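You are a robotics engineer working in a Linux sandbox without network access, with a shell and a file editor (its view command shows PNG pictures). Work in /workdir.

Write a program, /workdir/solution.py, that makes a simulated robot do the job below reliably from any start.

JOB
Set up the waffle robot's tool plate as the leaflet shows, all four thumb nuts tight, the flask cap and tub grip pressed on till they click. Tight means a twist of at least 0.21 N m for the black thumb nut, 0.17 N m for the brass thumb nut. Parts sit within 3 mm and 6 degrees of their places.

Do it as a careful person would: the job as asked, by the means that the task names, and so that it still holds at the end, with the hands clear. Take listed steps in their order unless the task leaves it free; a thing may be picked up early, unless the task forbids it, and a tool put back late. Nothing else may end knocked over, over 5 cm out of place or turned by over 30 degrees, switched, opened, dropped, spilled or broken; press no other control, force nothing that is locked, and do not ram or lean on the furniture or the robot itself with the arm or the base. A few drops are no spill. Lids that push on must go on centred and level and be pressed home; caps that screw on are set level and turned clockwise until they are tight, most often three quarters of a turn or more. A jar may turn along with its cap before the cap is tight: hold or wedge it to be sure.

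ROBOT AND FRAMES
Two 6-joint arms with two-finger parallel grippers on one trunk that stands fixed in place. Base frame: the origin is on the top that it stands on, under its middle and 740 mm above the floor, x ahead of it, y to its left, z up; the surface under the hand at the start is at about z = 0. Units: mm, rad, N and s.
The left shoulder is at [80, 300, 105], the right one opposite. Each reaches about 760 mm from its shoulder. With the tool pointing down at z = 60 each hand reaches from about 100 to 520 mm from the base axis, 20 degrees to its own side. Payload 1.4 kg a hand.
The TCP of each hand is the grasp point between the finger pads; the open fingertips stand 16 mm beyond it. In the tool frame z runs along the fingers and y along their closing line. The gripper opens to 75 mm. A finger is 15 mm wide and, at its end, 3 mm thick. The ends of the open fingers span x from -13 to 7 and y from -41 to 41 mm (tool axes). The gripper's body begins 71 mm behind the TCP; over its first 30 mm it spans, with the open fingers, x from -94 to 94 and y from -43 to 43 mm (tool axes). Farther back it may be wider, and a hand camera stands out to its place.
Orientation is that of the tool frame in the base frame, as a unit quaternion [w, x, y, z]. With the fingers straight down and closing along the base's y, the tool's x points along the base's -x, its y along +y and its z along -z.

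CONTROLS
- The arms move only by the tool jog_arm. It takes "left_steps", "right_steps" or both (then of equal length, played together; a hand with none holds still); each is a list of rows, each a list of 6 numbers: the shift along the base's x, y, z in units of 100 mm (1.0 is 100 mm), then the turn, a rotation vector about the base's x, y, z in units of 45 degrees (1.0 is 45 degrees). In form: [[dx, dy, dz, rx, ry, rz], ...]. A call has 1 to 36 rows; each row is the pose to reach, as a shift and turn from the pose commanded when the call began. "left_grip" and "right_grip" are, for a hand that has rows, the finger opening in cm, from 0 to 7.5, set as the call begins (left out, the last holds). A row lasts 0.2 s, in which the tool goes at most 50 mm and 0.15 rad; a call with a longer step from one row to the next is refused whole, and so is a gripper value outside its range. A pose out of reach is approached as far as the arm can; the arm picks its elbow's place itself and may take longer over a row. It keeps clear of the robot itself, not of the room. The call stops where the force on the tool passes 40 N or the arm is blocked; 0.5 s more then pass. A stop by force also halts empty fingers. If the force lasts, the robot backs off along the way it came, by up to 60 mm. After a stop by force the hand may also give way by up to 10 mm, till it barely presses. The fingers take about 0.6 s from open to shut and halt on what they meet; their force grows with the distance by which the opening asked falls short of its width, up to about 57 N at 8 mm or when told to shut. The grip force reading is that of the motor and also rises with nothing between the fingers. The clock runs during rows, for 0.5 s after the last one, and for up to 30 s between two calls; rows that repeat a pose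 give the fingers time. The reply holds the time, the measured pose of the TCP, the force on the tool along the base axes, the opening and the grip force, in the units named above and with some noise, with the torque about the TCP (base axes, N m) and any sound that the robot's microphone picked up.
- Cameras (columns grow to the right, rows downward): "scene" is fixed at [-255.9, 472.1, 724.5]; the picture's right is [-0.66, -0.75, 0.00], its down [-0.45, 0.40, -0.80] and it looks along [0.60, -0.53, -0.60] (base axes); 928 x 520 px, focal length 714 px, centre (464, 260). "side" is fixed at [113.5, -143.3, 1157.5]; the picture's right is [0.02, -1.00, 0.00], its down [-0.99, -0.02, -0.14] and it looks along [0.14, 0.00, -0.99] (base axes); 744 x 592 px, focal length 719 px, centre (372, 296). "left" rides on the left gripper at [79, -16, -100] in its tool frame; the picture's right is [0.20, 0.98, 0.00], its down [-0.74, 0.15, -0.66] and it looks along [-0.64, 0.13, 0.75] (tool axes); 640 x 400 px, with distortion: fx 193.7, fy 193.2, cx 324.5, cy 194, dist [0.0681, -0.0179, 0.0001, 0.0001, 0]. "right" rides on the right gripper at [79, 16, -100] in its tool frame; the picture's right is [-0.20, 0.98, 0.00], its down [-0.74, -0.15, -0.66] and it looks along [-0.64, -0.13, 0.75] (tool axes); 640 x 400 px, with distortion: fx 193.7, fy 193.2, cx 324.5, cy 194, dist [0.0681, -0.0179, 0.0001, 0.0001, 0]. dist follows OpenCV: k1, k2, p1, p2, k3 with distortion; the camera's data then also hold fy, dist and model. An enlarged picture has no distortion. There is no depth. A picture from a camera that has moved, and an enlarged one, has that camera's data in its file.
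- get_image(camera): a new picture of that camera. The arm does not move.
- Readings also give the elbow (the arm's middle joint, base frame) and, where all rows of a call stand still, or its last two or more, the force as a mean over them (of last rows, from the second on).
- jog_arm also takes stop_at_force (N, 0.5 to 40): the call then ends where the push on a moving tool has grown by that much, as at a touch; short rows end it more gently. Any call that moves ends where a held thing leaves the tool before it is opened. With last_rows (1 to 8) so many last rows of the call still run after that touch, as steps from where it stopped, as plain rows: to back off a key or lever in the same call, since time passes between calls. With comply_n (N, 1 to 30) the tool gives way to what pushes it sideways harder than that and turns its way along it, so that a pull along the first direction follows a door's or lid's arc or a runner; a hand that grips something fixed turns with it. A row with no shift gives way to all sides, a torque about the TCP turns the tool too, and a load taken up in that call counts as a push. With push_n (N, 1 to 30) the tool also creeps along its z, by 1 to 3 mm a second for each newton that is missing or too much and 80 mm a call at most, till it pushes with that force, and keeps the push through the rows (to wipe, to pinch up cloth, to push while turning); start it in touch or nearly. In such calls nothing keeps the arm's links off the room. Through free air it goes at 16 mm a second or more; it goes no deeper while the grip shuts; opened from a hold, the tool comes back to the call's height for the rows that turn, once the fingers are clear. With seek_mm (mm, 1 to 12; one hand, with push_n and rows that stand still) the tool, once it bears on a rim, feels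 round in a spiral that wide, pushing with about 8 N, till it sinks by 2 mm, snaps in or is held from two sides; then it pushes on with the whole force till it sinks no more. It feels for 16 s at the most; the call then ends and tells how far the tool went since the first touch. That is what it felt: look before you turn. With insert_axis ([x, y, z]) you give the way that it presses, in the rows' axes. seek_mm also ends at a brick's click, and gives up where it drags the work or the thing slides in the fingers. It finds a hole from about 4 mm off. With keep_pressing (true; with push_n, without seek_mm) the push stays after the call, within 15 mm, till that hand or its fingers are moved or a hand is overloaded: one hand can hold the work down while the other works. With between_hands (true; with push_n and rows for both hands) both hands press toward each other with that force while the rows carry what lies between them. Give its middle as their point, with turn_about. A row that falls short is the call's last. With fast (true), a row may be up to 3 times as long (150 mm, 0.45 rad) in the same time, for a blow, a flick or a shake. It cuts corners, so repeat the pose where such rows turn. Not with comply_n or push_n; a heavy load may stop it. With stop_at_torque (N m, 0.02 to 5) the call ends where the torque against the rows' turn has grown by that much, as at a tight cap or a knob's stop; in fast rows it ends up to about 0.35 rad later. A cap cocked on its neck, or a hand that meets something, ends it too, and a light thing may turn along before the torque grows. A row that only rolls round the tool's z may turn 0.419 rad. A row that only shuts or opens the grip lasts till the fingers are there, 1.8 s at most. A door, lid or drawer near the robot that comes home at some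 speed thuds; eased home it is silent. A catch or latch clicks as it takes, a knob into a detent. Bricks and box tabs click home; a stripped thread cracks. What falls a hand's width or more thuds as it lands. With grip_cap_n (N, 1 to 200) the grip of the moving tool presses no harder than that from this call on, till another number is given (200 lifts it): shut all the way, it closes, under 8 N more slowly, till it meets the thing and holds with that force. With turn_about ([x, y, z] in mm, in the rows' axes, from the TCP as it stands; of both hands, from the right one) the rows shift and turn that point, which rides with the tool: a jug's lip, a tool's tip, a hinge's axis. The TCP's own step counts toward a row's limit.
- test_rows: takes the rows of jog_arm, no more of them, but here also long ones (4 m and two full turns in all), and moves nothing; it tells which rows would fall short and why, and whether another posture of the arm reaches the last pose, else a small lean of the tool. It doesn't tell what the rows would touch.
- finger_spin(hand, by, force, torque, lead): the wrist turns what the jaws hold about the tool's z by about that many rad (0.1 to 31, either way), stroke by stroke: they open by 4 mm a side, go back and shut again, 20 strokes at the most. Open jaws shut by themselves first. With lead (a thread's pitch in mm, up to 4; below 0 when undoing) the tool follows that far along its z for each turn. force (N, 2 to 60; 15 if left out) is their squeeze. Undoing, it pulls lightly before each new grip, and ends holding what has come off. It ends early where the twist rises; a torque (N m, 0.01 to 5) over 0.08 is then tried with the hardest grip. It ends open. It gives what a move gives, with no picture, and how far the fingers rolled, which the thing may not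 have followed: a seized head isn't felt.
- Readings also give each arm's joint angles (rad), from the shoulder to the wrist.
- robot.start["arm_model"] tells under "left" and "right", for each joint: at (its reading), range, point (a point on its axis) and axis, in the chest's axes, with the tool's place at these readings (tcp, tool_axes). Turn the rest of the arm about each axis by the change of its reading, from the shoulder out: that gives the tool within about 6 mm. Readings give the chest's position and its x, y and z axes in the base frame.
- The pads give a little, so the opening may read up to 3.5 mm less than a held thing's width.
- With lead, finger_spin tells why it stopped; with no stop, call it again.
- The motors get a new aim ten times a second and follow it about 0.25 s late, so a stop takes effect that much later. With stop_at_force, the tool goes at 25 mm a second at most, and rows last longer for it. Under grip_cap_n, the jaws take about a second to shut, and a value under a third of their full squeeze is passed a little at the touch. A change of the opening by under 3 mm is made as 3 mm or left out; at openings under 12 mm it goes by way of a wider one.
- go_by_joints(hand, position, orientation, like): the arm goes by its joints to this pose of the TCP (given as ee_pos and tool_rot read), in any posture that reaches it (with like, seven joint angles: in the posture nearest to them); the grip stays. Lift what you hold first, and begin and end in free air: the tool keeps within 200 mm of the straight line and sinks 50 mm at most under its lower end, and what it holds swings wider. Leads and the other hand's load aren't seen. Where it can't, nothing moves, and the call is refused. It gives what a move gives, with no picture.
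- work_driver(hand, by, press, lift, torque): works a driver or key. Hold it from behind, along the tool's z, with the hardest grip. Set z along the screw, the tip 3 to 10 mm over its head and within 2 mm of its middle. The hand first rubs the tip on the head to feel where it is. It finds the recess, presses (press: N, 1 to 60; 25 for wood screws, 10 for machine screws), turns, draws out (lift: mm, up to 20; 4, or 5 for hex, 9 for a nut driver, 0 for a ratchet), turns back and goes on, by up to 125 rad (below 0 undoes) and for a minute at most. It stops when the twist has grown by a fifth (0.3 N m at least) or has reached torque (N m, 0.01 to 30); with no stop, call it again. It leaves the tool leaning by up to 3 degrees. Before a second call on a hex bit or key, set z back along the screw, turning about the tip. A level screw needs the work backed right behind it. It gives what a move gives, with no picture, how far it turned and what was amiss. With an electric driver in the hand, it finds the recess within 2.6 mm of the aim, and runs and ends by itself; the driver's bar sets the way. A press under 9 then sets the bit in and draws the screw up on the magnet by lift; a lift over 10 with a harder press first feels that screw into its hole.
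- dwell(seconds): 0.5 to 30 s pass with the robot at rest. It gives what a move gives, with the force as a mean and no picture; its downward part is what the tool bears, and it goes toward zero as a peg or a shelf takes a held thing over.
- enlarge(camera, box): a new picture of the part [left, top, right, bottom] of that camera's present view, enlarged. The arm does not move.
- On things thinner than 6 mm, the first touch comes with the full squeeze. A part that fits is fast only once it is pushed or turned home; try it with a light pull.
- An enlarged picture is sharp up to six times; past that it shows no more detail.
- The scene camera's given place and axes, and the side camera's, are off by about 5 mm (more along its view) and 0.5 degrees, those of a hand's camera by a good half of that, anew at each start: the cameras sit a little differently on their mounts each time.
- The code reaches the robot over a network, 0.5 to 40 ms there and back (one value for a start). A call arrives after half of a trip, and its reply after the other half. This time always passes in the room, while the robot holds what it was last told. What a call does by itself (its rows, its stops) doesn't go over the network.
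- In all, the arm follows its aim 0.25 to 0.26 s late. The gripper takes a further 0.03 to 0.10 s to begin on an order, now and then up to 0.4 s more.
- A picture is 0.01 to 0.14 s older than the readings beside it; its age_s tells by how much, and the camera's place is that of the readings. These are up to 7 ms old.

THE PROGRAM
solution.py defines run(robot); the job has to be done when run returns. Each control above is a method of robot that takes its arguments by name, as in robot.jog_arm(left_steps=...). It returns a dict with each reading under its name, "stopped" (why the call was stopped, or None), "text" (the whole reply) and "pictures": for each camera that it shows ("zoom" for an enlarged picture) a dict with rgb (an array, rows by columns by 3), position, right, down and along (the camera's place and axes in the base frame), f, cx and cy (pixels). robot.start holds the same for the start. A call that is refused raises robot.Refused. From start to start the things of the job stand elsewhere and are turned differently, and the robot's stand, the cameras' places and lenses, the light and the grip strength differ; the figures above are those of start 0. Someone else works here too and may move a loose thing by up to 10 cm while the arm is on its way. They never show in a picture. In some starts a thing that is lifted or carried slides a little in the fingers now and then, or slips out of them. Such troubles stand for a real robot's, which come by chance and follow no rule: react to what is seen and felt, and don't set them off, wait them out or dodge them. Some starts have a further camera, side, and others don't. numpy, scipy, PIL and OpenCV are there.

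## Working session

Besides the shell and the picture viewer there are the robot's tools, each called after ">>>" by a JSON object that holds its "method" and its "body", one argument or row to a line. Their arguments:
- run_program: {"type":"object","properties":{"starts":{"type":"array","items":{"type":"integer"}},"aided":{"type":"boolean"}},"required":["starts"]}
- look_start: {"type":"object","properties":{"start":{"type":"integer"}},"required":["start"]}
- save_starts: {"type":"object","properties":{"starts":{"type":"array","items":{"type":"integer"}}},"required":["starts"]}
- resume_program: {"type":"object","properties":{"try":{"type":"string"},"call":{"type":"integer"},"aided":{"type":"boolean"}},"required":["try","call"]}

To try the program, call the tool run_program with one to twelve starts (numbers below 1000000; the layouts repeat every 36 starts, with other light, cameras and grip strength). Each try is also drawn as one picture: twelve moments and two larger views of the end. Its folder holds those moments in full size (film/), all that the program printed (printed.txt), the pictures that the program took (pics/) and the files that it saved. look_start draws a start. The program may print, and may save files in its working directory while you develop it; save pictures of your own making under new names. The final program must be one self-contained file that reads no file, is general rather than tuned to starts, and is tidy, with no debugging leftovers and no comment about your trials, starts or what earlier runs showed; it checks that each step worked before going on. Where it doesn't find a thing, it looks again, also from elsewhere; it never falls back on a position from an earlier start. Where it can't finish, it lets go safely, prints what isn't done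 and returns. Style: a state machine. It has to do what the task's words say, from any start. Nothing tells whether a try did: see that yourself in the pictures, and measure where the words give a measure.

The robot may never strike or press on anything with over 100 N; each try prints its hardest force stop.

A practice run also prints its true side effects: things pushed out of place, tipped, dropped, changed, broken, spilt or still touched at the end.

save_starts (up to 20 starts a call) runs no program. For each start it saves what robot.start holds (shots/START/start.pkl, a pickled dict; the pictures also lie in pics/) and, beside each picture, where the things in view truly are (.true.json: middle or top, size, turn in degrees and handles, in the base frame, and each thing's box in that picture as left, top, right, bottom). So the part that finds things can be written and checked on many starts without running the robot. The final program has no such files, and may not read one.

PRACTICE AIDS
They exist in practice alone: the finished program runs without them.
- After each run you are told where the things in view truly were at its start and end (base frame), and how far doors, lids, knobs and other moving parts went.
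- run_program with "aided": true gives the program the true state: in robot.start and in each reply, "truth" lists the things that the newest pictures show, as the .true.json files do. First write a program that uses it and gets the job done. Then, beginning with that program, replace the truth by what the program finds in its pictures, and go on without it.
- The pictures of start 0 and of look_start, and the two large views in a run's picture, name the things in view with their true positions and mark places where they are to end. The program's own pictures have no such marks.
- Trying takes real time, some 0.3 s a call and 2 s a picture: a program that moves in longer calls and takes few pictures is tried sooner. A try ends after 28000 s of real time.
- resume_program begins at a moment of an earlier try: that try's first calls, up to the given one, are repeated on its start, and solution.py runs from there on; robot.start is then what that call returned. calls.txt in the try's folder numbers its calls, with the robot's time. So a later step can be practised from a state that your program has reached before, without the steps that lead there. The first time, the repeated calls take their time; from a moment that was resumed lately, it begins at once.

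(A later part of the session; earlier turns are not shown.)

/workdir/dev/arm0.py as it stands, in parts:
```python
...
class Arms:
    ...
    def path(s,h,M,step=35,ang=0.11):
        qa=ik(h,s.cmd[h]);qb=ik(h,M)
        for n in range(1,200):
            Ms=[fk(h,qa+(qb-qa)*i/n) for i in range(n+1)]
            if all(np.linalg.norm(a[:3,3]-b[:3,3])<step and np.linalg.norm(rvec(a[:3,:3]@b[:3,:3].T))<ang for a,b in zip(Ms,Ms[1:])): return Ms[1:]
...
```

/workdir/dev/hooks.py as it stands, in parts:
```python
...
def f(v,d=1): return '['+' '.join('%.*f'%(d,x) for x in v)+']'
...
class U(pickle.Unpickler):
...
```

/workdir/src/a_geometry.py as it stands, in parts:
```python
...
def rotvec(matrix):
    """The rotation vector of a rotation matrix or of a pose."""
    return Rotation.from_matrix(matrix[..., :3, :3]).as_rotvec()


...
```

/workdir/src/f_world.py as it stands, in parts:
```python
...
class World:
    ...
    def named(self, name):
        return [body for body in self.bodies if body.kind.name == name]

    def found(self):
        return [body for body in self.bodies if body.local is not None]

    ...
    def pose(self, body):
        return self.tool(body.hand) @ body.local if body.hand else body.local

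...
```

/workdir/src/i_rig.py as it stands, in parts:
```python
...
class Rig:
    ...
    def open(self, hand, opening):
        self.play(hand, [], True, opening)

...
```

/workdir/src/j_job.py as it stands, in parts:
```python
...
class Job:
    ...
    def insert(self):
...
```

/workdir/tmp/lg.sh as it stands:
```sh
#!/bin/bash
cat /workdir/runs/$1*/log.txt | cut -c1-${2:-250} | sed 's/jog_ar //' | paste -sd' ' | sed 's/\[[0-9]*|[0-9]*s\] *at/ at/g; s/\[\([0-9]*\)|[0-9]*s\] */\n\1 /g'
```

```bash
cd /workdir; tmp/lg.sh 023_start5 260 | awk '$1>=481 && $1<=500' | cut -c1-250; echo ......; tmp/lg.sh 023_start6 260 | grep -n "CHOOSE" | cut -c1-150; ls start0 start0/pics
```

```text
481 r 2 [0.6 3.6 -1.0]  -> [352.4 -201.8 57.8] F [6 1 8] M [-0.19 0.54 0.08] gap 49.5 56.1   t777  at [0.4 -1.5 2.4] 
482 view 134 right pull 0.82 plate 0.89 holder 1.00 cradle 0.52 grip 0.61 stand 1.00 tub 0.58 
482 held err [1.0 -2.1 9.4][-0.3 -0.1 0.6] slide [2.6 -2.8 -1.0][1.5 6.7 -0.9] 
482 INSERT [1.0 -2.1 9.4][-0.3 -0.1 0.6] 
483 r 4 [-1.3 0.6 -10.4]  -> [353.1 -200.8 50.4] F [5 -1 15] M [-0.28 0.46 0.09] gap 49.5 55.9   t779  at [2.1 -1.0 4.0] 
483 ALIGN  
484 r 1 [0.0 -0.8 8.5]  -> [352.2 -202.3 53.3] F [-2 -2 -2] M [-0.06 -0.11 0.07] gap 49.5 55.6   t780  at [0.7 -2.4 -0.6] 
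485 view 135 right pull 0.82 plate 0.91 holder 1.00 cradle 0.58 grip 0.59 stand 1.00 tub 0.66 
485 held err [-1.5 1.9 7.1][1.8 7.0 0.3] slide [4.7 1.0 -3.5][-0.9 14.3 -0.4] 
486 r 2 [-0.4 -3.4 -1.5]  -> [350.5 -202.2 55.6] F [5 -1 9] M [0.23 0.64 0.09] gap 49.5 56.1   t781  at [0.4 1.0 3.7] 
487 view 136 right pull 0.86 plate 0.85 holder 1.00 grip 0.62 cradle 0.86 stand 0.99 brush 0.96 tub 0.71 
487 held err [-0.2 0.7 10.0][0.4 -0.0 -0.2] slide [5.4 0.7 -4.3][-0.6 14.5 -0.3] 
487 INSERT [-0.2 0.7 10.0][0.4 -0.0 -0.2] 
488 r 4 [0.6 -0.0 -9.7]  -> [352.0 -202.2 48.1] F [3 0 15] M [-0.04 0.58 -0.04] gap 49.5 55.9   t783  at [1.0 0.7 4.5] 
488 ALIGN  
489 r 1 [-0.8 0.2 10.4]  -> [351.7 -201.4 52.6] F [-2 -1 -3] M [0.07 -0.03 0.05] gap 49.5 56.1   t784  at [1.1 1.3 0.9] 
490 view 137 right pull 0.86 plate 0.86 holder 1.00 grip 0.66 cradle 0.72 stand 0.99 brush 0.99 tub 0.71 
490 held err [-0.4 0.8 8.6][-0.8 6.1 0.1] slide [6.0 0.1 -6.4][0.3 20.8 -0.2] 
491 r 2 [-1.2 0.4 -2.7]  -> [349.5 -202.1 53.5] F [4 1 9] M [-0.17 0.67 0.04] gap 49.5 56.8   t786  at [0.7 0.6 3.8] 
492 view 138 right pull 0.86 plate 0.92 holder 1.00 grip 0.63 cradle 0.85 stand 0.98 brush 0.94 tub 0.57 
492 held err [-0.7 -2.9 9.3][-1.1 2.2 0.6] slide [7.7 -3.4 -6.2][1.2 23.2 -0.7] 
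492 INSERT [-0.7 -2.9 9.3][-1.1 2.2 0.6] 
493 r 4 [0.0 3.6 -7.4]  -> [351.0 -201.3 46.1] F [4 0 9] M [-0.12 0.66 0.06] gap 49.5 56.1   t788  at [2.2 -2.1 3.9] 
493 ALIGN  
494 r 1 [-0.5 -0.5 8.1]  -> [348.6 -201.9 49.4] F [1 -1 -3] M [-0.05 -0.06 0.05] gap 49.5 55.8   t788  at [-0.4 -2.0 -0.2] 
495 view 139 right pull 0.82 plate 0.91 holder 0.99 cradle 0.53 grip 0.59 stand 0.99 brush 0.99 tub 0.70 
495 held err [-3.7 -2.4 10.1][0.6 5.1 -0.6] slide [8.5 -3.1 -12.3][-0.1 28.5 0.3] 
496 r 2 [1.6 0.8 -5.7]  -> [348.1 -201.1 47.8] F [2 -1 9] M [0.23 0.63 -0.01] gap 49.5 55.6   t790  at [-1.8 -2.2 3.2] 
497 view 140 right pull 0.81 plate 0.96 holder 0.99 grip 0.67 cradle 0.66 stand 0.98 brush 0.82 tub 0.55 
497 held err [-1.9 -2.1 9.0][-0.4 0.2 -0.1] slide [8.7 -3.0 -12.3][0.0 28.7 0.1] 
497 INSERT [-1.9 -2.1 9.0][-0.4 0.2 -0.1] 
498 r 4 [-1.0 0.1 -9.2]  -> [348.9 -201.2 42.8] F [-7 -5 18] M [0.46 -0.21 0.13] gap 49.5 56.8   t792  at [-0.6 -1.8 5.9] 
498 ALIGN  
499 r 1 [-0.2 0.4 10.1]  -> [349.6 -201.0 47.0] F [-4 -3 -2] M [-0.02 -0.02 0.03] gap 49.5 56.1   t793  at [-0.2 -2.1 0.7] 
500 view 141 right pull 0.81 plate 0.96 cradle 0.44 holder 0.99 stand 0.99 grip 0.60 brush 0.77 tub 0.74 
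500 held err [-2.8 -2.0 10.5][-0.3 5.7 0.1] slide [9.6 -2.7 -15.5][-0.4 34.5 0.0] 
......
20:53 CHOOSE tub cradle try 0 missing [] 
53:75 CHOOSE flask holder try 0 missing [] 
88:98 CHOOSE fork dock try 0 missing [] 
120:119 CHOOSE black nut of the tub cradle try 0 missing [] 
149:138 CHOOSE black nut of the tub cradle try 1 missing [] 
206:181 CHOOSE black nut of the flask holder try 0 missing [] 
234:199 CHOOSE black nut of the flask holder try 1 missing [] 
292:243 CHOOSE black nut of the fork dock try 0 missing [] 
320:261 CHOOSE black nut of the fork dock try 1 missing [] 
376:303 CHOOSE fork body try 0 missing [] 
411:326 CHOOSE left skewer try 0 missing [] 
440:344 CHOOSE right skewer try 0 missing [] 
472:362 CHOOSE fork clamp try 0 missing [] 
506:385 CHOOSE brass nut try 0 missing [] 
540:406 CHOOSE brass nut try 1 missing [] 
607:453 CHOOSE batter tub try 0 missing [] 
662:485 CHOOSE flask try 0 missing [] 
697:509 CHOOSE tub grip try 0 missing [] 
722:526 CHOOSE tub grip try 1 missing [] 
start0:
pics

start0/pics:
000_left.json
000_left.png
000_right.json
000_right.png
000_scene.json
000_scene.png
000_side.json
000_side.png
```

View /workdir/runs/023_start6/film.png

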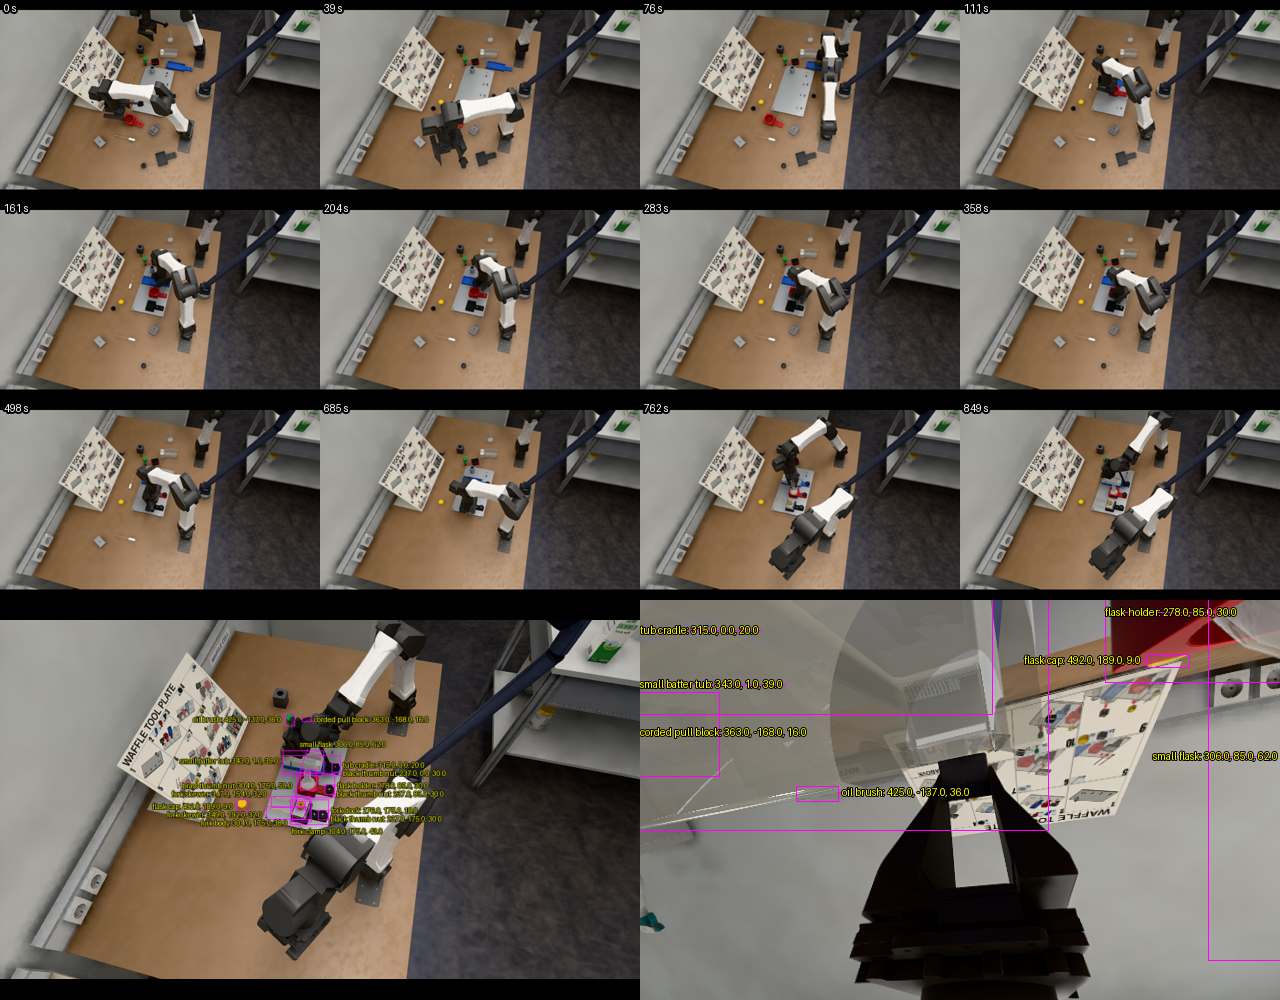

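```bash
cd /workdir; tmp/lg.sh 023_start6 260 | awk '$1>=453 && $1<=565' | cut -c1-200 | grep -v "^[0-9]* view" 
```

```text
453 gated clamp 0.72 39/30 
453 CHECK [0.3 -0.7 -0.7] 1.1 
453 CHOOSE batter tub try 0 missing [] 
453 APPROACH tub right w50 tilt 0 skew 0 at [276 -266 0] -> final 
454 l 17 [-107.2 368.7 202.5]  -> [197.5 539.0 305.2] F [2 1 2] M [-0.02 0.00 0.01] gap 36.1 0.1   t704  at [-0.0 0.8 1.3] 
455 r 17 [96.2 280.0 -236.7]  -> [292.6 -257.9 68.6] F [2 1 1] M [0.00 0.06 -0.02] gap 28.8 0.0   t709  at [-0.6 -0.2 -0.2] 
456 r 1 [0.0 0.0 0.0] {'right_grip': 6.4} -> [292.5 -258.4 68.0] F [-2 -1 0] M [-0.02 0.06 0.00] gap 63.8 0.0   t710 
458 r 4 [3.2 1.8 -24.4]  -> [296.4 -256.6 44.4] F [-0 0 2] M [-0.05 0.03 0.00] gap 63.8 0.1   t712  at [0.3 0.5 0.1] 
459 GRASP  
460 r 1 [-0.1 -0.5 -5.8]  -> [295.5 -257.1 37.4] F [3 0 1] M [-0.02 0.05 -0.03] gap 63.8 0.0   t713  at [-0.6 -0.2 -1.1] 
461 r 1 [0.4 -0.4 -3.4]  -> [295.9 -256.8 34.8] F [-1 -0 2] M [-0.03 0.05 -0.02] gap 63.8 0.1   t713  at [-0.2 0.0 0.3] 
462 r 1 [0.0 0.0 0.0] {'grip_cap_n': 200.0, 'right_grip': 0.0} -> [295.9 -257.6 34.9] F [-3 -0 -0] M [-0.01 0.01 0.00] gap 49.3 50.1   t715 
463 r 2 [-0.5 -1.0 10.0]  -> [296.9 -258.1 43.4] F [3 1 -1] M [0.00 -0.02 -0.05] gap 49.3 50.1   t716  at [1.0 -0.4 0.5] 
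464 held err [-58.1 -262.4 -6.9][-1.1 -0.0 9.0] slide [-0.4 -0.4 -0.3][0.5 -0.1 -0.1] 
464 CARRY  
465 r 20 [51.0 268.7 33.4]  -> [346.6 9.4 76.2] F [4 3 1] M [-0.07 -0.01 0.01] gap 49.3 50.1   t721  at [-1.8 0.1 -0.2] 
466 held err [-2.6 -1.3 22.8][-1.0 0.7 0.1] slide [-0.2 -0.7 -0.3][0.9 0.2 0.1] 
466 ALIGN  
467 r 2 [3.1 -0.1 -8.1]  -> [349.1 10.3 68.0] F [5 6 1] M [-0.10 0.08 -0.06] gap 49.3 49.8   t722  at [-0.0 0.2 -0.1] 
468 held err [-0.6 0.7 14.2][-0.2 -0.2 0.0] slide [-0.2 -0.7 -0.3][1.0 0.1 0.1] 
468 INSERT [-0.6 0.7 14.2][-0.2 -0.2 0.0] 
469 r 3 [0.6 -0.9 -9.0]  -> [346.5 9.2 64.5] F [5 3 8] M [-0.33 0.52 0.02] gap 49.6 49.6   t724  at [-3.3 -0.2 3.8] 
469 ALIGN  
470 r 1 [-0.4 -1.2 7.2]  -> [349.3 8.5 67.4] F [-5 -3 -3] M [0.06 0.06 -0.01] gap 49.3 50.2   t725  at [-0.4 -0.9 -0.8] 
471 held err [-0.5 -0.3 14.4][0.5 0.5 -0.2] slide [-0.2 -0.8 -0.4][1.1 0.3 0.1] 
471 INSERT [-0.5 -0.3 14.4][0.5 0.5 -0.2] 
472 r 3 [0.6 1.7 -8.2]  -> [350.0 10.3 60.0] F [3 3 0] M [-0.01 0.07 0.02] gap 49.3 50.4   t726  at [0.3 1.0 -0.1] 
473 r 3 [-0.3 1.0 -6.0]  -> [348.6 10.1 54.5] F [7 7 6] M [-0.23 0.26 0.05] gap 49.3 50.3   t727  at [-0.9 0.5 2.9] 
473 ALIGN  
474 r 1 [-0.7 -0.8 6.6]  -> [349.1 10.4 58.8] F [-2 -3 -2] M [0.05 0.01 0.02] gap 49.3 50.3   t728  at [-0.3 0.9 0.8] 
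475 held err [0.8 -0.2 5.2][-0.2 -0.1 -0.1] slide [-0.1 -0.8 -0.5][1.1 0.3 0.1] 
475 INSERT [0.8 -0.2 5.2][-0.2 -0.1 -0.1] 
476 r 3 [-0.4 1.9 -7.5]  -> [348.9 10.7 54.5] F [5 4 6] M [-0.22 0.06 -0.02] gap 49.3 49.4   t730  at [0.4 -0.2 3.1] 
476 ALIGN  
477 r 1 [-0.9 -0.6 8.1]  -> [348.4 10.8 59.6] F [-5 -6 -2] M [0.06 -0.03 -0.01] gap 49.3 49.8   t730  at [0.0 0.2 1.6] 
478 held err [0.1 -0.2 6.1][-0.4 0.1 0.0] slide [-0.1 -0.8 -0.5][1.1 0.4 0.1] 
478 INSERT [0.1 -0.2 6.1][-0.4 0.1 0.0] 
479 r 3 [0.2 1.0 -7.1]  -> [348.4 10.9 54.5] F [8 5 5] M [-0.23 0.25 0.01] gap 49.3 50.0   t732  at [0.6 -0.1 2.8] 
479 ALIGN  
480 r 1 [-0.1 -0.9 7.1]  -> [348.4 10.8 58.0] F [3 2 -3] M [0.09 -0.03 -0.02] gap 49.3 49.9   t733  at [0.1 -0.1 -0.0] 
481 held err [0.2 -0.2 4.0][-0.2 -0.0 -0.0] slide [-0.1 -0.8 -0.5][1.2 0.4 0.1] 
481 INSERT [0.2 -0.2 4.0][-0.2 -0.0 -0.0] 
482 r 2 [1.2 0.1 -6.8]  -> [348.7 10.8 54.4] F [5 5 5] M [-0.26 0.30 -0.06] gap 49.3 50.1   t734  at [0.0 0.1 2.3] 
482 RELEASE [0.4 -0.2 0.4][-0.2 0.1 0.0] 
483 r 1 [0.0 0.0 0.0] {'right_grip': 5.5} -> [349.1 10.4 53.2] F [-1 -2 -1] M [-0.07 0.05 -0.03] gap 55.4 0.0   t735 
484 r 4 [-0.4 -1.8 29.0]  -> [349.5 10.5 82.6] F [-5 -6 -2] M [0.04 -0.03 -0.02] gap 55.4 0.1   t736  at [0.3 0.7 1.4] 
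485 CHECK [-0.0 0.0 0.7] 0.7 
485 CHOOSE flask try 0 missing [] 
485 APPROACH flask right w21 tilt -9 skew 0 at [295 -406 -0] -> final 
486 r 18 [-43.3 -414.9 35.9]  -> [306.5 -403.4 117.9] F [1 0 0] M [0.08 -0.01 -0.01] gap 55.4 0.0   t741  at [1.2 -0.3 0.3] 
487 r 1 [0.0 0.0 0.0] {'right_grip': 3.5} -> [306.0 -404.4 118.3] F [1 1 -1] M [0.01 -0.01 -0.06] gap 35.3 0.2   t742 
489 r 5 [-1.0 1.6 -35.1]  -> [304.6 -403.9 85.0] F [1 -0 1] M [-0.03 0.02 -0.01] gap 35.3 0.0   t744  at [-0.5 -0.7 0.4] 
490 GRASP  
491 r 1 [0.7 1.3 -6.4]  -> [304.9 -402.6 77.5] F [-4 1 -1] M [0.01 0.04 0.04] gap 35.3 0.0   t745  at [-0.8 0.2 -1.2] 
492 r 1 [1.0 -0.7 2.3]  -> [306.6 -402.9 79.6] F [4 -0 0] M [-0.02 0.06 -0.02] gap 35.3 0.0   t746  at [0.9 -0.0 0.9] 
493 r 1 [-1.6 -0.5 -1.6]  -> [305.3 -403.4 78.4] F [0 -0 -0] M [0.00 0.03 0.00] gap 35.3 0.0   t746  at [-0.4 -0.5 -0.3] 
494 r 1 [1.0 1.1 -4.2]  -> [305.3 -402.5 75.1] F [-0 -1 2] M [0.06 0.03 -0.02] gap 35.3 0.0   t747  at [-0.3 0.4 0.4] 
495 r 1 [0.0 0.0 0.0] {'grip_cap_n': 200.0, 'right_grip': 0.0} -> [305.2 -402.4 74.6] F [-2 -2 2] M [0.03 -0.02 -0.01] gap 19.6 49.8   t748 
496 r 2 [-1.0 0.5 9.8]  -> [305.4 -401.9 82.3] F [-1 -0 -3] M [-0.04 -0.01 -0.01] gap 19.6 49.8   t749  at [0.2 0.5 -0.3] 
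497 held err [-6.0 -486.3 -8.5][-0.7 -0.1 135.7] slide [-0.1 -1.0 -0.2][0.8 -0.1 0.1] 
497 CARRY  
498 r 29 [-3.4 495.2 56.3]  -> [301.7 92.2 138.6] F [6 6 3] M [-0.06 -0.03 0.00] gap 19.6 49.7   t756  at [-1.3 -0.8 0.3] 
499 held err [-0.4 -1.8 43.4][-0.4 0.0 0.0] slide [-0.3 -0.9 -0.0][0.7 -0.1 0.1] 
499 ALIGN  
500 r 2 [0.3 1.6 -9.1]  -> [301.9 93.3 129.9] F [3 4 2] M [-0.02 0.00 0.04] gap 19.6 50.4   t757  at [-0.0 -0.4 0.4] 
501 held err [0.1 -1.2 34.3][-0.3 -0.0 0.1] slide [-0.3 -0.8 0.1][0.6 -0.1 0.1] 
501 INSERT [0.1 -1.2 34.3][-0.3 -0.0 0.1] 
502 r 3 [0.2 0.5 -7.4]  -> [302.6 94.2 121.9] F [5 7 0] M [-0.05 -0.03 -0.03] gap 19.6 50.0   t759  at [0.5 0.3 -0.4] 
503 r 3 [0.9 -0.5 -7.5]  -> [302.0 94.1 114.5] F [5 5 2] M [-0.04 0.03 -0.01] gap 19.6 50.0   t760  at [-0.1 0.0 -0.9] 
504 r 3 [-0.2 0.2 -6.9]  -> [302.4 94.5 108.6] F [4 4 1] M [-0.01 0.02 -0.04] gap 19.6 49.4   t761  at [0.3 0.3 0.2] 
505 r 3 [-0.8 0.6 -7.1]  -> [302.1 94.5 100.3] F [4 5 1] M [-0.02 0.00 -0.02] gap 19.6 49.9   t762  at [0.0 0.1 -1.1] 
506 r 3 [0.5 -0.2 -7.3]  -> [302.0 94.5 95.3] F [5 5 4] M [-0.17 -0.05 -0.03] gap 19.6 49.8   t763  at [-0.0 -0.0 1.4] 
506 RELEASE [-0.3 0.1 -0.5][0.1 0.2 -0.0] 
507 r 1 [0.0 0.0 0.0] {'right_grip': 2.6} -> [301.5 94.9 94.3] F [2 3 1] M [0.00 0.04 0.01] gap 25.5 0.0   t764 
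508 r 4 [-0.4 -1.1 26.7]  -> [302.3 95.1 121.8] F [-5 -5 -2] M [0.08 -0.04 -0.01] gap 25.5 0.1   t766  at [0.6 0.8 -0.5] 
509 CHECK [-0.1 0.2 0.1] 0.2 
509 CHOOSE tub grip try 0 missing [] 
509 APPROACH grip right w27 tilt 50 skew -10 at [615 -221 11] -> [308 -240 11] 
510 r 21 [312.5 -288.0 -70.0]  -> [614.0 -192.2 51.5] F [-6 -2 2] M [0.09 0.04 0.04] gap 25.5 0.0   t773  at [0.4 0.3 -1.4] 
511 r 1 [0.0 0.0 0.0] {'right_grip': 4.97} -> [614.6 -192.5 51.4] F [-6 -2 0] M [0.03 -0.02 0.03] gap 49.6 0.1   t774 
513 r 2 [0.4 1.1 -14.6]  -> [615.1 -191.6 37.6] F [-0 -1 1] M [-0.01 0.10 0.05] gap 49.6 0.0   t775  at [0.6 0.3 0.6] 
514 GRASP  
515 r 1 [-1.0 1.2 -6.6]  -> [613.3 -191.6 30.1] F [4 2 2] M [-0.05 0.09 0.01] gap 49.6 0.0   t776  at [-0.7 -0.3 -0.8] 
516 r 1 [0.4 -0.6 -3.4]  -> [614.0 -191.9 28.0] F [-0 -0 2] M [-0.03 0.09 -0.02] gap 49.6 0.1   t777  at [0.1 -0.6 1.1] 
517 r 1 [0.0 0.0 0.0] {'grip_cap_n': 200.0, 'right_grip': 0.0} -> [615.5 -191.7 27.4] F [-4 -1 -0] M [0.02 -0.10 -0.01] gap 27.4 50.0   t778 
518 r 2 [1.5 -0.5 11.5]  -> [615.4 -192.5 34.1] F [1 0 -3] M [-0.01 -0.07 -0.01] gap 27.4 50.1   t779  at [-0.1 -0.7 -1.3] 
519 held err [304.2 18.5 6.7][-1.6 2.7 -73.5] slide [0.9 -0.1 -0.6][3.5 3.6 1.9] 
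519 CARRY  
520 r 22 [-316.8 -43.6 -4.8]  -> [298.3 -236.7 32.6] F [-2 1 2] M [-0.04 0.07 -0.04] gap 27.4 49.9   t785  at [-0.1 -1.3 0.2] 
521 held err [-2.0 -1.0 11.0][-0.5 0.6 -0.2] slide [0.7 -0.1 -0.3][3.5 3.4 1.9] 
521 SET_DOWN  
522 r 1 [1.6 0.5 -7.3]  -> [299.7 -236.5 25.6] F [-0 -0 3] M [0.01 0.05 -0.02] gap 27.4 49.9   t786  at [-0.2 -0.3 0.4] 
523 r 3 [-0.1 -0.2 -5.5]  -> [299.8 -235.1 21.4] F [0 -1 2] M [-0.01 0.06 0.02] gap 27.4 50.0   t787  at [-0.0 1.0 0.8] 
523 RELEASE [0.1 0.9 0.3][0.3 0.1 -0.0] 
524 r 1 [0.0 0.0 0.0] {'right_grip': 3.2} -> [300.5 -235.5 21.6] F [3 -2 2] M [-0.21 0.33 0.09] gap 32.5 0.0   t788 
525 r 4 [0.7 0.6 30.9]  -> [301.3 -234.6 50.6] F [-0 -1 -2] M [0.01 -0.01 0.05] gap 32.5 0.0   t790  at [0.7 0.9 0.8] 
526 CHOOSE tub grip try 1 missing [] 
526 APPROACH grip right w32 tilt -29 skew 0 at [308 -239 11] -> final 
527 r 20 [-7.3 17.3 4.3]  -> [293.5 -217.6 55.3] F [0 -0 2] M [-0.01 0.10 -0.01] gap 32.5 0.1   t796  at [-0.4 0.8 -1.3] 
528 r 1 [0.0 0.0 0.0] {'right_grip': 4.6} -> [293.4 -217.3 54.6] F [1 -1 2] M [0.01 0.07 -0.01] gap 46.5 0.0   t797 
530 r 3 [1.6 2.5 -16.8]  -> [295.0 -215.8 38.2] F [-1 -1 1] M [-0.02 0.04 -0.04] gap 46.5 0.0   t798  at [-0.2 -0.7 -0.4] 
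531 GRASP  
532 r 1 [-0.2 0.6 -6.7]  -> [295.5 -215.6 33.5] F [-1 1 2] M [-0.07 -0.02 -0.04] gap 46.5 0.1   t799  at [0.2 -0.3 1.1] 
533 r 1 [-0.4 0.1 -4.8]  -> [295.5 -215.0 28.9] F [0 -0 2] M [-0.06 -0.01 0.02] gap 46.5 0.1   t800  at [0.3 0.3 0.5] 
534 r 1 [0.0 0.0 0.0] {'grip_cap_n': 200.0, 'right_grip': 0.0} -> [295.5 -215.1 28.7] F [0 3 2] M [-0.06 0.06 0.01] gap 31.4 50.4   t801 
535 r 2 [0.4 0.0 10.2]  -> [295.6 -214.6 37.8] F [-1 -2 -4] M [0.03 -0.06 -0.01] gap 31.4 50.0   t802  at [0.0 0.6 1.0] 
536 held err [-76.2 -233.7 -33.0][-108.0 33.3 110.3] slide [0.3 -0.1 0.7][-0.6 0.0 0.1] 
536 CARRY  
537 r 30 [75.6 224.2 64.1]  -> [370.0 9.7 101.5] F [-0 1 2] M [-0.05 0.05 0.04] gap 31.4 49.8   t809  at [-1.2 0.5 -1.8] 
538 held err [-3.7 -1.2 14.5][-1.6 1.0 -0.5] slide [0.9 0.2 0.4][0.2 -0.1 0.5] 
538 ALIGN  
539 r 1 [3.0 0.5 -1.9]  -> [373.2 8.9 98.4] F [1 5 -0] M [-0.05 -0.01 -0.05] gap 31.4 50.0   t810  at [0.1 -1.2 0.4] 
540 gated tub 0.93 30/30 
540 held err [-7.7 2.5 10.1][0.1 0.7 1.5] slide [1.2 0.2 0.2][-0.0 0.0 0.4] 
541 r 1 [8.3 -2.5 0.6]  -> [379.9 7.4 99.3] F [-3 -4 -0] M [-0.03 0.06 0.07] gap 31.4 50.2   t811  at [-0.5 0.6 0.2] 
542 held err [-0.2 0.7 11.2][0.0 0.1 0.4] slide [1.4 0.3 0.0][-0.1 0.1 0.2] 
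542 INSERT [-0.2 0.7 11.2][0.0 0.1 0.4] 
543 r 4 [-1.3 -0.5 -11.0]  -> [382.4 8.0 94.4] F [-0 0 5] M [-0.11 0.09 0.01] gap 31.4 49.8   t813  at [2.7 0.9 4.8] 
543 ALIGN  
544 r 1 [-0.5 0.4 10.3]  -> [380.9 7.2 97.5] F [-0 0 -3] M [0.05 -0.05 -0.02] gap 31.4 50.4   t813  at [1.1 0.3 -0.5] 
545 held err [1.2 -0.3 9.2][-0.4 -0.2 -0.2] slide [1.6 0.3 -0.2][-0.3 0.2 0.1] 
546 r 1 [-1.5 -0.8 -0.3]  -> [379.6 7.0 98.2] F [-0 -2 -4] M [0.01 -0.04 -0.02] gap 31.4 49.7   t814  at [0.0 -0.4 -0.6] 
547 held err [0.0 -0.7 10.0][-0.3 0.1 -0.2] slide [1.8 0.3 -0.3][-0.5 0.3 -0.0] 
547 INSERT [0.0 -0.7 10.0][-0.3 0.1 -0.2] 
548 r 3 [0.2 1.4 -9.7]  -> [381.9 8.0 94.7] F [1 3 5] M [-0.10 0.10 0.01] gap 31.4 50.0   t816  at [2.9 0.3 4.8] 
548 ALIGN  
549 r 1 [-0.5 0.2 11.1]  -> [379.2 6.7 99.5] F [0 0 -3] M [0.02 -0.05 -0.05] gap 31.4 49.7   t816  at [0.1 -0.7 1.2] 
550 held err [-1.1 -0.0 11.0][-0.1 0.1 0.5] slide [1.9 0.3 -0.5][-0.7 0.3 -0.1] 
550 INSERT [-1.1 -0.0 11.0][-0.1 0.1 0.5] 
551 r 4 [1.9 -0.6 -11.0]  -> [382.2 8.3 94.2] F [-2 -4 4] M [-0.10 0.09 0.08] gap 31.4 49.9   t818  at [2.0 1.1 4.0] 
551 ALIGN  
552 r 1 [-0.4 -0.0 9.7]  -> [380.0 7.0 98.2] F [2 1 -4] M [0.03 -0.05 -0.01] gap 31.4 49.8   t819  at [-0.1 0.2 0.4] 
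553 held err [-0.5 -0.4 9.2][-0.2 0.0 -0.4] slide [2.0 0.3 -0.6][-0.3 0.4 0.1] 
553 INSERT [-0.5 -0.4 9.2][-0.2 0.0 -0.4] 
554 r 3 [0.0 0.2 -9.5]  -> [381.8 7.7 94.7] F [1 3 6] M [-0.10 0.09 0.05] gap 31.4 49.7   t820  at [1.9 0.5 3.4] 
554 ALIGN  
555 r 1 [0.3 -0.4 9.7]  -> [380.1 6.5 98.8] F [1 1 -3] M [0.03 -0.08 -0.04] gap 31.4 50.6   t821  at [-0.2 -0.5 0.5] 
556 held err [-0.1 -0.5 9.6][-0.0 -0.2 -0.1] slide [2.1 0.4 -0.7][-0.5 0.3 0.0] 
556 INSERT [-0.1 -0.5 9.6][-0.0 -0.2 -0.1] 
557 r 3 [0.5 0.5 -10.7]  -> [382.6 8.5 94.4] F [-3 -2 4] M [-0.12 0.07 0.03] gap 31.4 50.5   t822  at [2.0 1.5 3.8] 
557 ALIGN  
558 r 1 [-0.9 0.5 10.0]  -> [379.9 7.9 97.3] F [0 0 -4] M [0.04 -0.06 -0.01] gap 31.4 50.7   t823  at [-0.3 0.9 -0.6] 
559 held err [-0.4 0.6 8.6][-0.2 0.0 0.0] slide [2.1 0.4 -0.8][-0.6 0.3 -0.1] 
559 INSERT [-0.4 0.6 8.6][-0.2 0.0 0.0] 
560 r 3 [0.2 0.6 -9.5]  -> [381.8 9.7 94.4] F [-0 -1 5] M [-0.15 0.10 0.02] gap 31.4 49.7   t824  at [1.8 1.4 3.7] 
560 ALIGN  
561 r 1 [0.3 -1.4 9.9]  -> [380.7 7.5 97.9] F [0 -0 -4] M [0.04 -0.11 -0.06] gap 31.4 49.7   t825  at [0.5 0.0 -0.0] 
562 held err [0.4 -0.7 9.0][-0.1 -0.1 -0.4] slide [2.1 0.4 -0.9][-0.3 0.2 0.1] 
562 INSERT [0.4 -0.7 9.0][-0.1 -0.1 -0.4] 
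563 r 3 [-0.8 0.2 -9.7]  -> [382.0 9.1 94.8] F [0 3 4] M [-0.09 0.11 0.01] gap 31.4 49.9   t826  at [2.3 1.5 3.9] 
563 ALIGN  
564 r 1 [-0.1 0.5 10.1]  -> [380.0 7.9 98.7] F [1 -0 -4] M [-0.02 -0.07 -0.04] gap 31.4 50.1   t827  at [0.0 0.0 0.4] 
565 held err [-1.1 0.8 9.7][-0.1 0.1 0.2] slide [2.2 0.4 -1.0][-0.5 0.3 0.0] 
```

```bash
cd /workdir; ls runs/023_start6 | grep '^v' | tail -32 | head -14 | tr '\n' ' '; grep -n "view" runs/023_start6/log.txt | awk -F'[][|]' '$2>=510 && $2<=552' | cut -c1-150; cat tmp/m.py; ls pics shots | head -40
```

```text
v141.jpg v142.jpg v143.jpg v144.jpg v145.jpg v146.jpg v147.jpg v148.jpg v149.jpg v150.jpg v151.jpg v152.jpg v153.jpg v154.jpg 982:[512|729s]   view 142 right grip 0.85
985:[514|731s]   view 143 right grip 0.81
994:[519|734s]   view 144 right grip 0.96
999:[521|742s]   view 145 right plate 0.97 pull 0.99 cradle 1.00 tub 0.75 grip 0.96
1010:[526|746s]   view 146 right pull 0.95 plate 0.96 grip 0.98
1016:[529|751s]   view 147 right grip 0.92
1019:[531|753s]   view 148 right grip 0.99
1028:[536|756s]   view 149 right grip 0.98
1033:[538|763s]   view 150 right tub 0.86 grip 0.77
1039:[540|765s]   view 151 right tub 0.95 grip 0.76
1043:[542|767s]   view 152 right tub 0.85 grip 0.79
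1051:[545|770s]   view 153 right tub 0.88 grip 0.77
1055:[547|771s]   view 154 right tub 0.76 grip 0.83
1063:[550|774s]   view 155 right tub 0.90 grip 0.83
import sys, numpy as np, cv2
from PIL import Image
# usage: m.py out cols scale files...
out,cols,sc=sys.argv[1],int(sys.argv[2]),float(sys.argv[3])
ims=[np.array(Image.open(f).convert('RGB')) for f in sys.argv[4:]]
h=int(max(i.shape[0] for i in ims)*sc); w=int(max(i.shape[1] for i in ims)*sc)
rows=(len(ims)+cols-1)//cols
W=np.zeros((rows*h,cols*w,3),np.uint8)
for k,(i,f) in enumerate(zip(ims,sys.argv[4:])):
    j=cv2.resize(i,None,fx=sc,fy=sc,interpolation=cv2.INTER_AREA)[:h,:w].copy()
    cv2.putText(j,f.split('/')[-1][:-4],(3,14),0,0.45,(255,0,255),1)
    W[k//cols*h:k//cols*h+j.shape[0],k%cols*w:k%cols*w+j.shape[1]]=j
Image.fromarray(W).save(out)
pics:

shots:
0
1
10
11
12
13
14
15
16
17
18
19
2
3
4
5
6
7
8
9
```

```bash
cd /workdir/runs/023_start6; python3 ../../tmp/m.py ../../tmp/o.png 3 0.8 v142.jpg v143.jpg v144.jpg v145.jpg v147.jpg v149.jpg v150.jpg v151.jpg v153.jpg; ls /workdir/tmp
```

```text
a.png
b.png
devsol.py
f1.pkl
f2.pkl
fit0.pkl
fit1.pkl
fr.png
fr.py
fr2.py
fr3.py
fr_left.pkl
fr_right.pkl
fv_right.pkl
h14.txt
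hand_0.pkl
hand_14.pkl
k.py
l.py
leaf.png
leaf.py
lg.sh
m.png
m.py
mont.py
o.png
p.py
pa.txt
pb.txt
r.py
st.py
sv_0.pkl
sv_1.pkl
sv_10.pkl
sv_11.pkl
sv_12.pkl
sv_13.pkl
sv_2.pkl
sv_3.pkl
sv_4.pkl
sv_5.pkl
sv_6.pkl
sv_7.pkl
sv_8.pkl
sv_9.pkl
t.py
t2.py
t3.py
v0.png
v10.png
v11.png
v9.png
x0.py
x1.py
```

View /workdir/tmp/o.png

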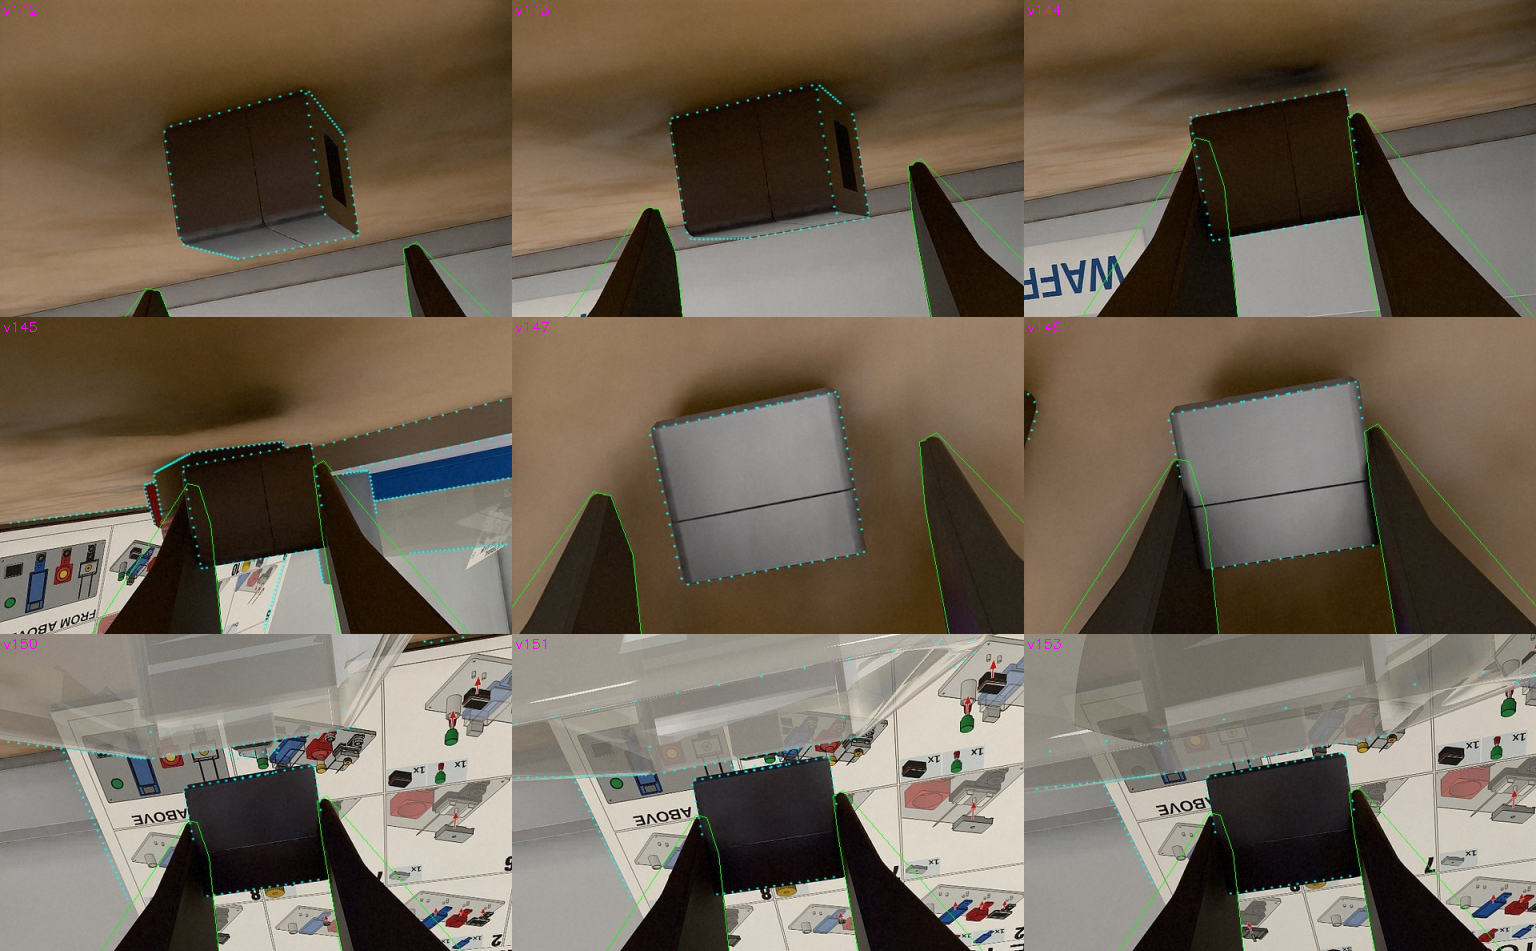

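```bash
cd /workdir; cat > dev/load.py <<'EOF'
import sys,glob
sys.path[:0]=['/workdir/src','/workdir/dev']
from hooks import *
def load(p):
    u=U(open(glob.glob('/workdir/runs/'+p+'*')[0],'rb'));u.robot=None
    return u.load()[0]
def show(J,names=None):
    P=inv(J.world.named('plate')[0].local)
    for b in J.world.found():
        if (b.fitted or b.hand) and not names or names and b.kind.name in names:
            T=P@J.world.pose(b);print('  %-7s'%b.kind.name,f(T[:3,3]),f(rotvec(T)/DEG))
EOF
python3 - <<'EOF'
import sys;sys.path.insert(0,'dev')
from load import *
for p in ['023_start5/s0387','023_start5/s0406','023_start5/s0454','023_start6/s0385','023_start6/s0406','023_start6/s0453','023_start6/s0509']:
    print(p);show(load(p),['cradle','holder','dock','body','skewer','clamp','brass'] if '0509' not in p else None)
EOF
cd runs/023_start5;  python3 ../../tmp/m.py ../../tmp/o.png 3 0.8 v125.jpg v127.jpg v129.jpg v112.jpg v120.jpg v124.jpg; cat /workdir/shots/5/pics/*scene.true.json | python3 -c "
import json,sys
d=json.load(sys.stdin)
for t in (d if isinstance(d,list) else d.get('things',d)): print(t)" | cut -c1-260
```

```text
023_start5/s0387
  cradle  [49.8 27.2 11.5] [-0.1 0.0 0.2]
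  holder  [-34.2 -8.8 11.7] [0.0 -0.1 0.2]
  dock    [-124.2 -11.2 11.5] [0.3 -0.2 -0.1]
  body    [-124.5 -11.7 16.0] [-0.1 0.0 -0.2]
  skewer  [-143.9 -10.4 24.9] [-0.2 1.4 -0.4]
  skewer  [-105.4 -10.4 24.9] [-0.4 -0.1 0.2]
  clamp   [-124.3 -11.7 35.0] [0.0 0.1 -0.3]
  brass   [141.2 151.2 -0.2] [-0.1 0.0 89.9]
023_start5/s0406
  cradle  [49.8 27.2 11.5] [-0.1 0.0 0.2]
  holder  [-34.2 -9.1 11.8] [-0.0 -0.0 0.1]
  dock    [-124.1 -11.6 11.5] [0.0 -0.4 -0.2]
  body    [-124.5 -11.7 15.9] [-0.1 0.0 -0.2]
  skewer  [-143.9 -10.5 24.9] [-0.2 1.4 -0.5]
  skewer  [-105.3 -10.4 25.4] [0.3 -0.1 0.2]
  clamp   [-124.3 -11.8 35.0] [-0.1 -0.2 -0.2]
  brass   [-124.5 -11.7 57.1] [0.1 0.2 119.8]
023_start5/s0454
  cradle  [49.8 27.2 11.4] [-0.1 0.0 0.2]
  holder  [-34.3 -9.2 11.7] [-0.1 -0.0 -0.0]
  dock    [-124.2 -11.4 11.8] [0.5 -0.5 -0.3]
  body    [-124.6 -11.6 15.9] [-0.1 0.1 -0.3]
  skewer  [-144.0 -10.3 24.4] [-0.5 1.3 -0.5]
  skewer  [-105.4 -10.3 25.3] [0.3 -0.1 0.1]
  clamp   [-124.3 -11.6 34.8] [0.2 0.0 -4.6]
  brass   [-124.2 -11.2 51.0] [0.4 -0.3 -0.3]
023_start6/s0385
  cradle  [49.5 27.0 11.8] [-0.0 0.1 0.3]
  holder  [-35.0 -9.1 11.9] [-0.1 0.0 0.1]
  dock    [-124.9 -11.2 12.0] [-0.0 0.1 0.0]
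  body    [-125.6 -11.8 16.2] [-0.2 0.4 -0.1]
  skewer  [-106.2 -11.9 25.6] [0.2 0.0 -0.0]
  skewer  [-144.4 -11.9 25.5] [0.3 -0.6 -0.1]
  clamp   [-126.1 -11.4 35.1] [-0.3 -0.0 0.0]
  brass   [255.5 162.7 -0.1] [0.0 -0.0 90.6]
023_start6/s0406
  cradle  [49.5 27.0 11.8] [-0.0 0.1 0.3]
  holder  [-35.0 -9.1 11.9] [-0.1 0.0 0.1]
  dock    [-124.9 -11.2 12.0] [-0.0 0.1 0.0]
  body    [-125.6 -11.8 16.2] [-0.2 0.4 -0.1]
  skewer  [-106.3 -12.0 25.8] [0.3 0.0 0.1]
  skewer  [-145.8 -11.7 26.0] [0.6 -0.5 -0.4]
  clamp   [-126.7 -11.7 35.7] [-0.4 0.1 -0.0]
  brass   [-125.9 -12.1 57.6] [-0.4 0.1 -120.1]
023_start6/s0453
  cradle  [49.5 27.0 11.8] [-0.0 0.1 0.3]
  holder  [-35.0 -9.1 11.9] [-0.1 0.0 0.1]
  dock    [-124.9 -11.1 12.0] [0.0 -0.0 0.0]
  body    [-125.4 -11.6 15.8] [-0.2 0.3 -0.2]
  skewer  [-106.2 -11.9 25.5] [0.3 0.0 0.0]
  skewer  [-144.0 -10.6 25.9] [1.4 -0.6 -1.1]
  clamp   [-125.1 -10.3 34.2] [1.8 0.8 -4.2]
  brass   [-124.5 -11.2 50.6] [0.1 -0.8 -0.2]
023_start6/s0509
  cradle  [49.5 27.1 11.9] [-0.0 0.1 0.2]
  holder  [-35.1 -9.1 11.9] [-0.1 0.0 0.1]
  dock    [-124.9 -11.2 12.0] [0.1 -0.0 0.0]
  nut     [50.3 -78.1 21.9] [-0.1 -0.3 -0.0]
  nut     [-35.0 -78.2 22.0] [-0.3 -0.1 -0.0]
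  nut     [-125.0 -78.1 21.9] [-0.0 0.0 -0.0]
  body    [-125.4 -11.6 15.8] [-0.1 0.3 -0.3]
  skewer  [-106.2 -11.9 25.5] [0.3 0.0 0.0]
  skewer  [-144.1 -10.6 25.9] [1.4 -0.6 -1.1]
  clamp   [-125.1 -10.3 34.2] [1.8 0.8 -4.2]
  brass   [-124.5 -11.3 50.6] [0.1 -0.8 -0.3]
  tub     [49.5 26.7 16.9] [-0.7 -0.1 0.1]
  flask   [-35.3 -9.2 16.0] [0.1 -0.1 0.1]
{'name': 'fork dock', 'centre': [268.0, 108.0, 6.0], 'size': [70.0, 109.0, 12.0], 'yaw': 99.0, 'tilt': 0, 'foot_top_z': [0.0, 12.0], 'box': [398, 305, 459, 352]}
{'name': 'flask holder', 'centre': [420.0, 73.0, 18.0], 'size': [58.0, 113.0, 36.0], 'yaw': -60.0, 'tilt': 0, 'foot_top_z': [0.0, 36.0], 'box': [350, 247, 403, 281]}
{'name': 'tub cradle', 'centre': [207.0, -397.0, 8.0], 'size': [58.0, 185.0, 16.0], 'yaw': -89.0, 'tilt': 0, 'foot_top_z': [0.0, 16.0], 'box': [543, 146, 608, 189]}
{'name': 'fork body', 'centre': [242.0, 208.0, 23.0], 'size': [60.0, 44.0, 45.0], 'yaw': -24.0, 'tilt': 0, 'foot_top_z': [0.0, 45.0], 'box': [405, 355, 420, 383]}
{'name': 'fork skewer', 'centre': [517.0, 196.0, 6.0], 'size': [12.0, 124.0, 12.0], 'yaw': -74.0, 'tilt': 0, 'foot_top_z': [0.0, 12.0]}
{'name': 'fork skewer', 'centre': [219.0, 302.0, 6.0], 'size': [12.0, 124.0, 12.0], 'yaw': 54.0, 'tilt': 0, 'foot_top_z': [0.0, 12.0], 'box': [363, 390, 385, 463]}
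{'name': 'fork clamp', 'centre': [453.0, 309.0, 8.0], 'size': [60.0, 36.0, 16.0], 'yaw': 15.0, 'tilt': 0, 'foot_top_z': [0.0, 16.0], 'box': [248, 336, 291, 368]}
{'name': 'small flask', 'centre': [592.0, -467.0, 46.0], 'size': [49.0, 49.0, 92.0], 'yaw': -80.0, 'tilt': 0, 'foot_top_z': [0.0, 92.0]}
{'name': 'small batter tub', 'centre': [197.0, -511.0, 23.0], 'size': [50.0, 122.0, 46.0], 'yaw': -101.0, 'tilt': 0, 'foot_top_z': [0.0, 46.0], 'box': [585, 119, 645, 151]}
{'name': 'corded pull block', 'centre': [389.0, -394.0, 16.0], 'size': [50.0, 36.0, 32.0], 'yaw': 131.0, 'tilt': 0, 'foot_top_z': [0.0, 32.0], 'box': [506, 125, 525, 151]}
{'name': 'oil brush', 'centre': [473.0, -555.0, 36.0], 'size': [30.0, 30.0, 72.0], 'yaw': -79.0, 'tilt': 0, 'foot_top_z': [0.0, 72.0], 'box': [516, 66, 529, 96]}
{'name': 'black thumb nut', 'centre': [483.0, -177.0, 8.0], 'size': [28.0, 28.0, 16.0], 'yaw': -155.0, 'tilt': 0, 'foot_top_z': [0.0, 16.0], 'box': [419, 172, 432, 185]}
{'name': 'black thumb nut', 'centre': [192.0, -55.0, 8.0], 'size': [28.0, 28.0, 16.0], 'yaw': 79.0, 'tilt': 0, 'foot_top_z': [0.0, 16.0], 'box': [501, 273, 516, 288]}
{'name': 'black thumb nut', 'centre': [516.0, -56.0, 8.0], 'size': [28.0, 28.0, 16.0], 'yaw': -64.0, 'tilt': 0, 'foot_top_z': [0.0, 16.0], 'box': [371, 199, 385, 213]}
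{'name': 'brass thumb nut', 'centre': [466.0, -291.0, 8.0], 'size': [24.0, 24.0, 16.0], 'yaw': -12.0, 'tilt': 0, 'foot_top_z': [0.0, 16.0], 'box': [457, 146, 468, 158]}
{'name': 'flask cap', 'centre': [138.0, -138.0, 9.0], 'size': [29.0, 29.0, 18.0], 'yaw': 47.0, 'tilt': 0, 'foot_top_z': [0.0, 19.0], 'box': [547, 257, 563, 274]}
```

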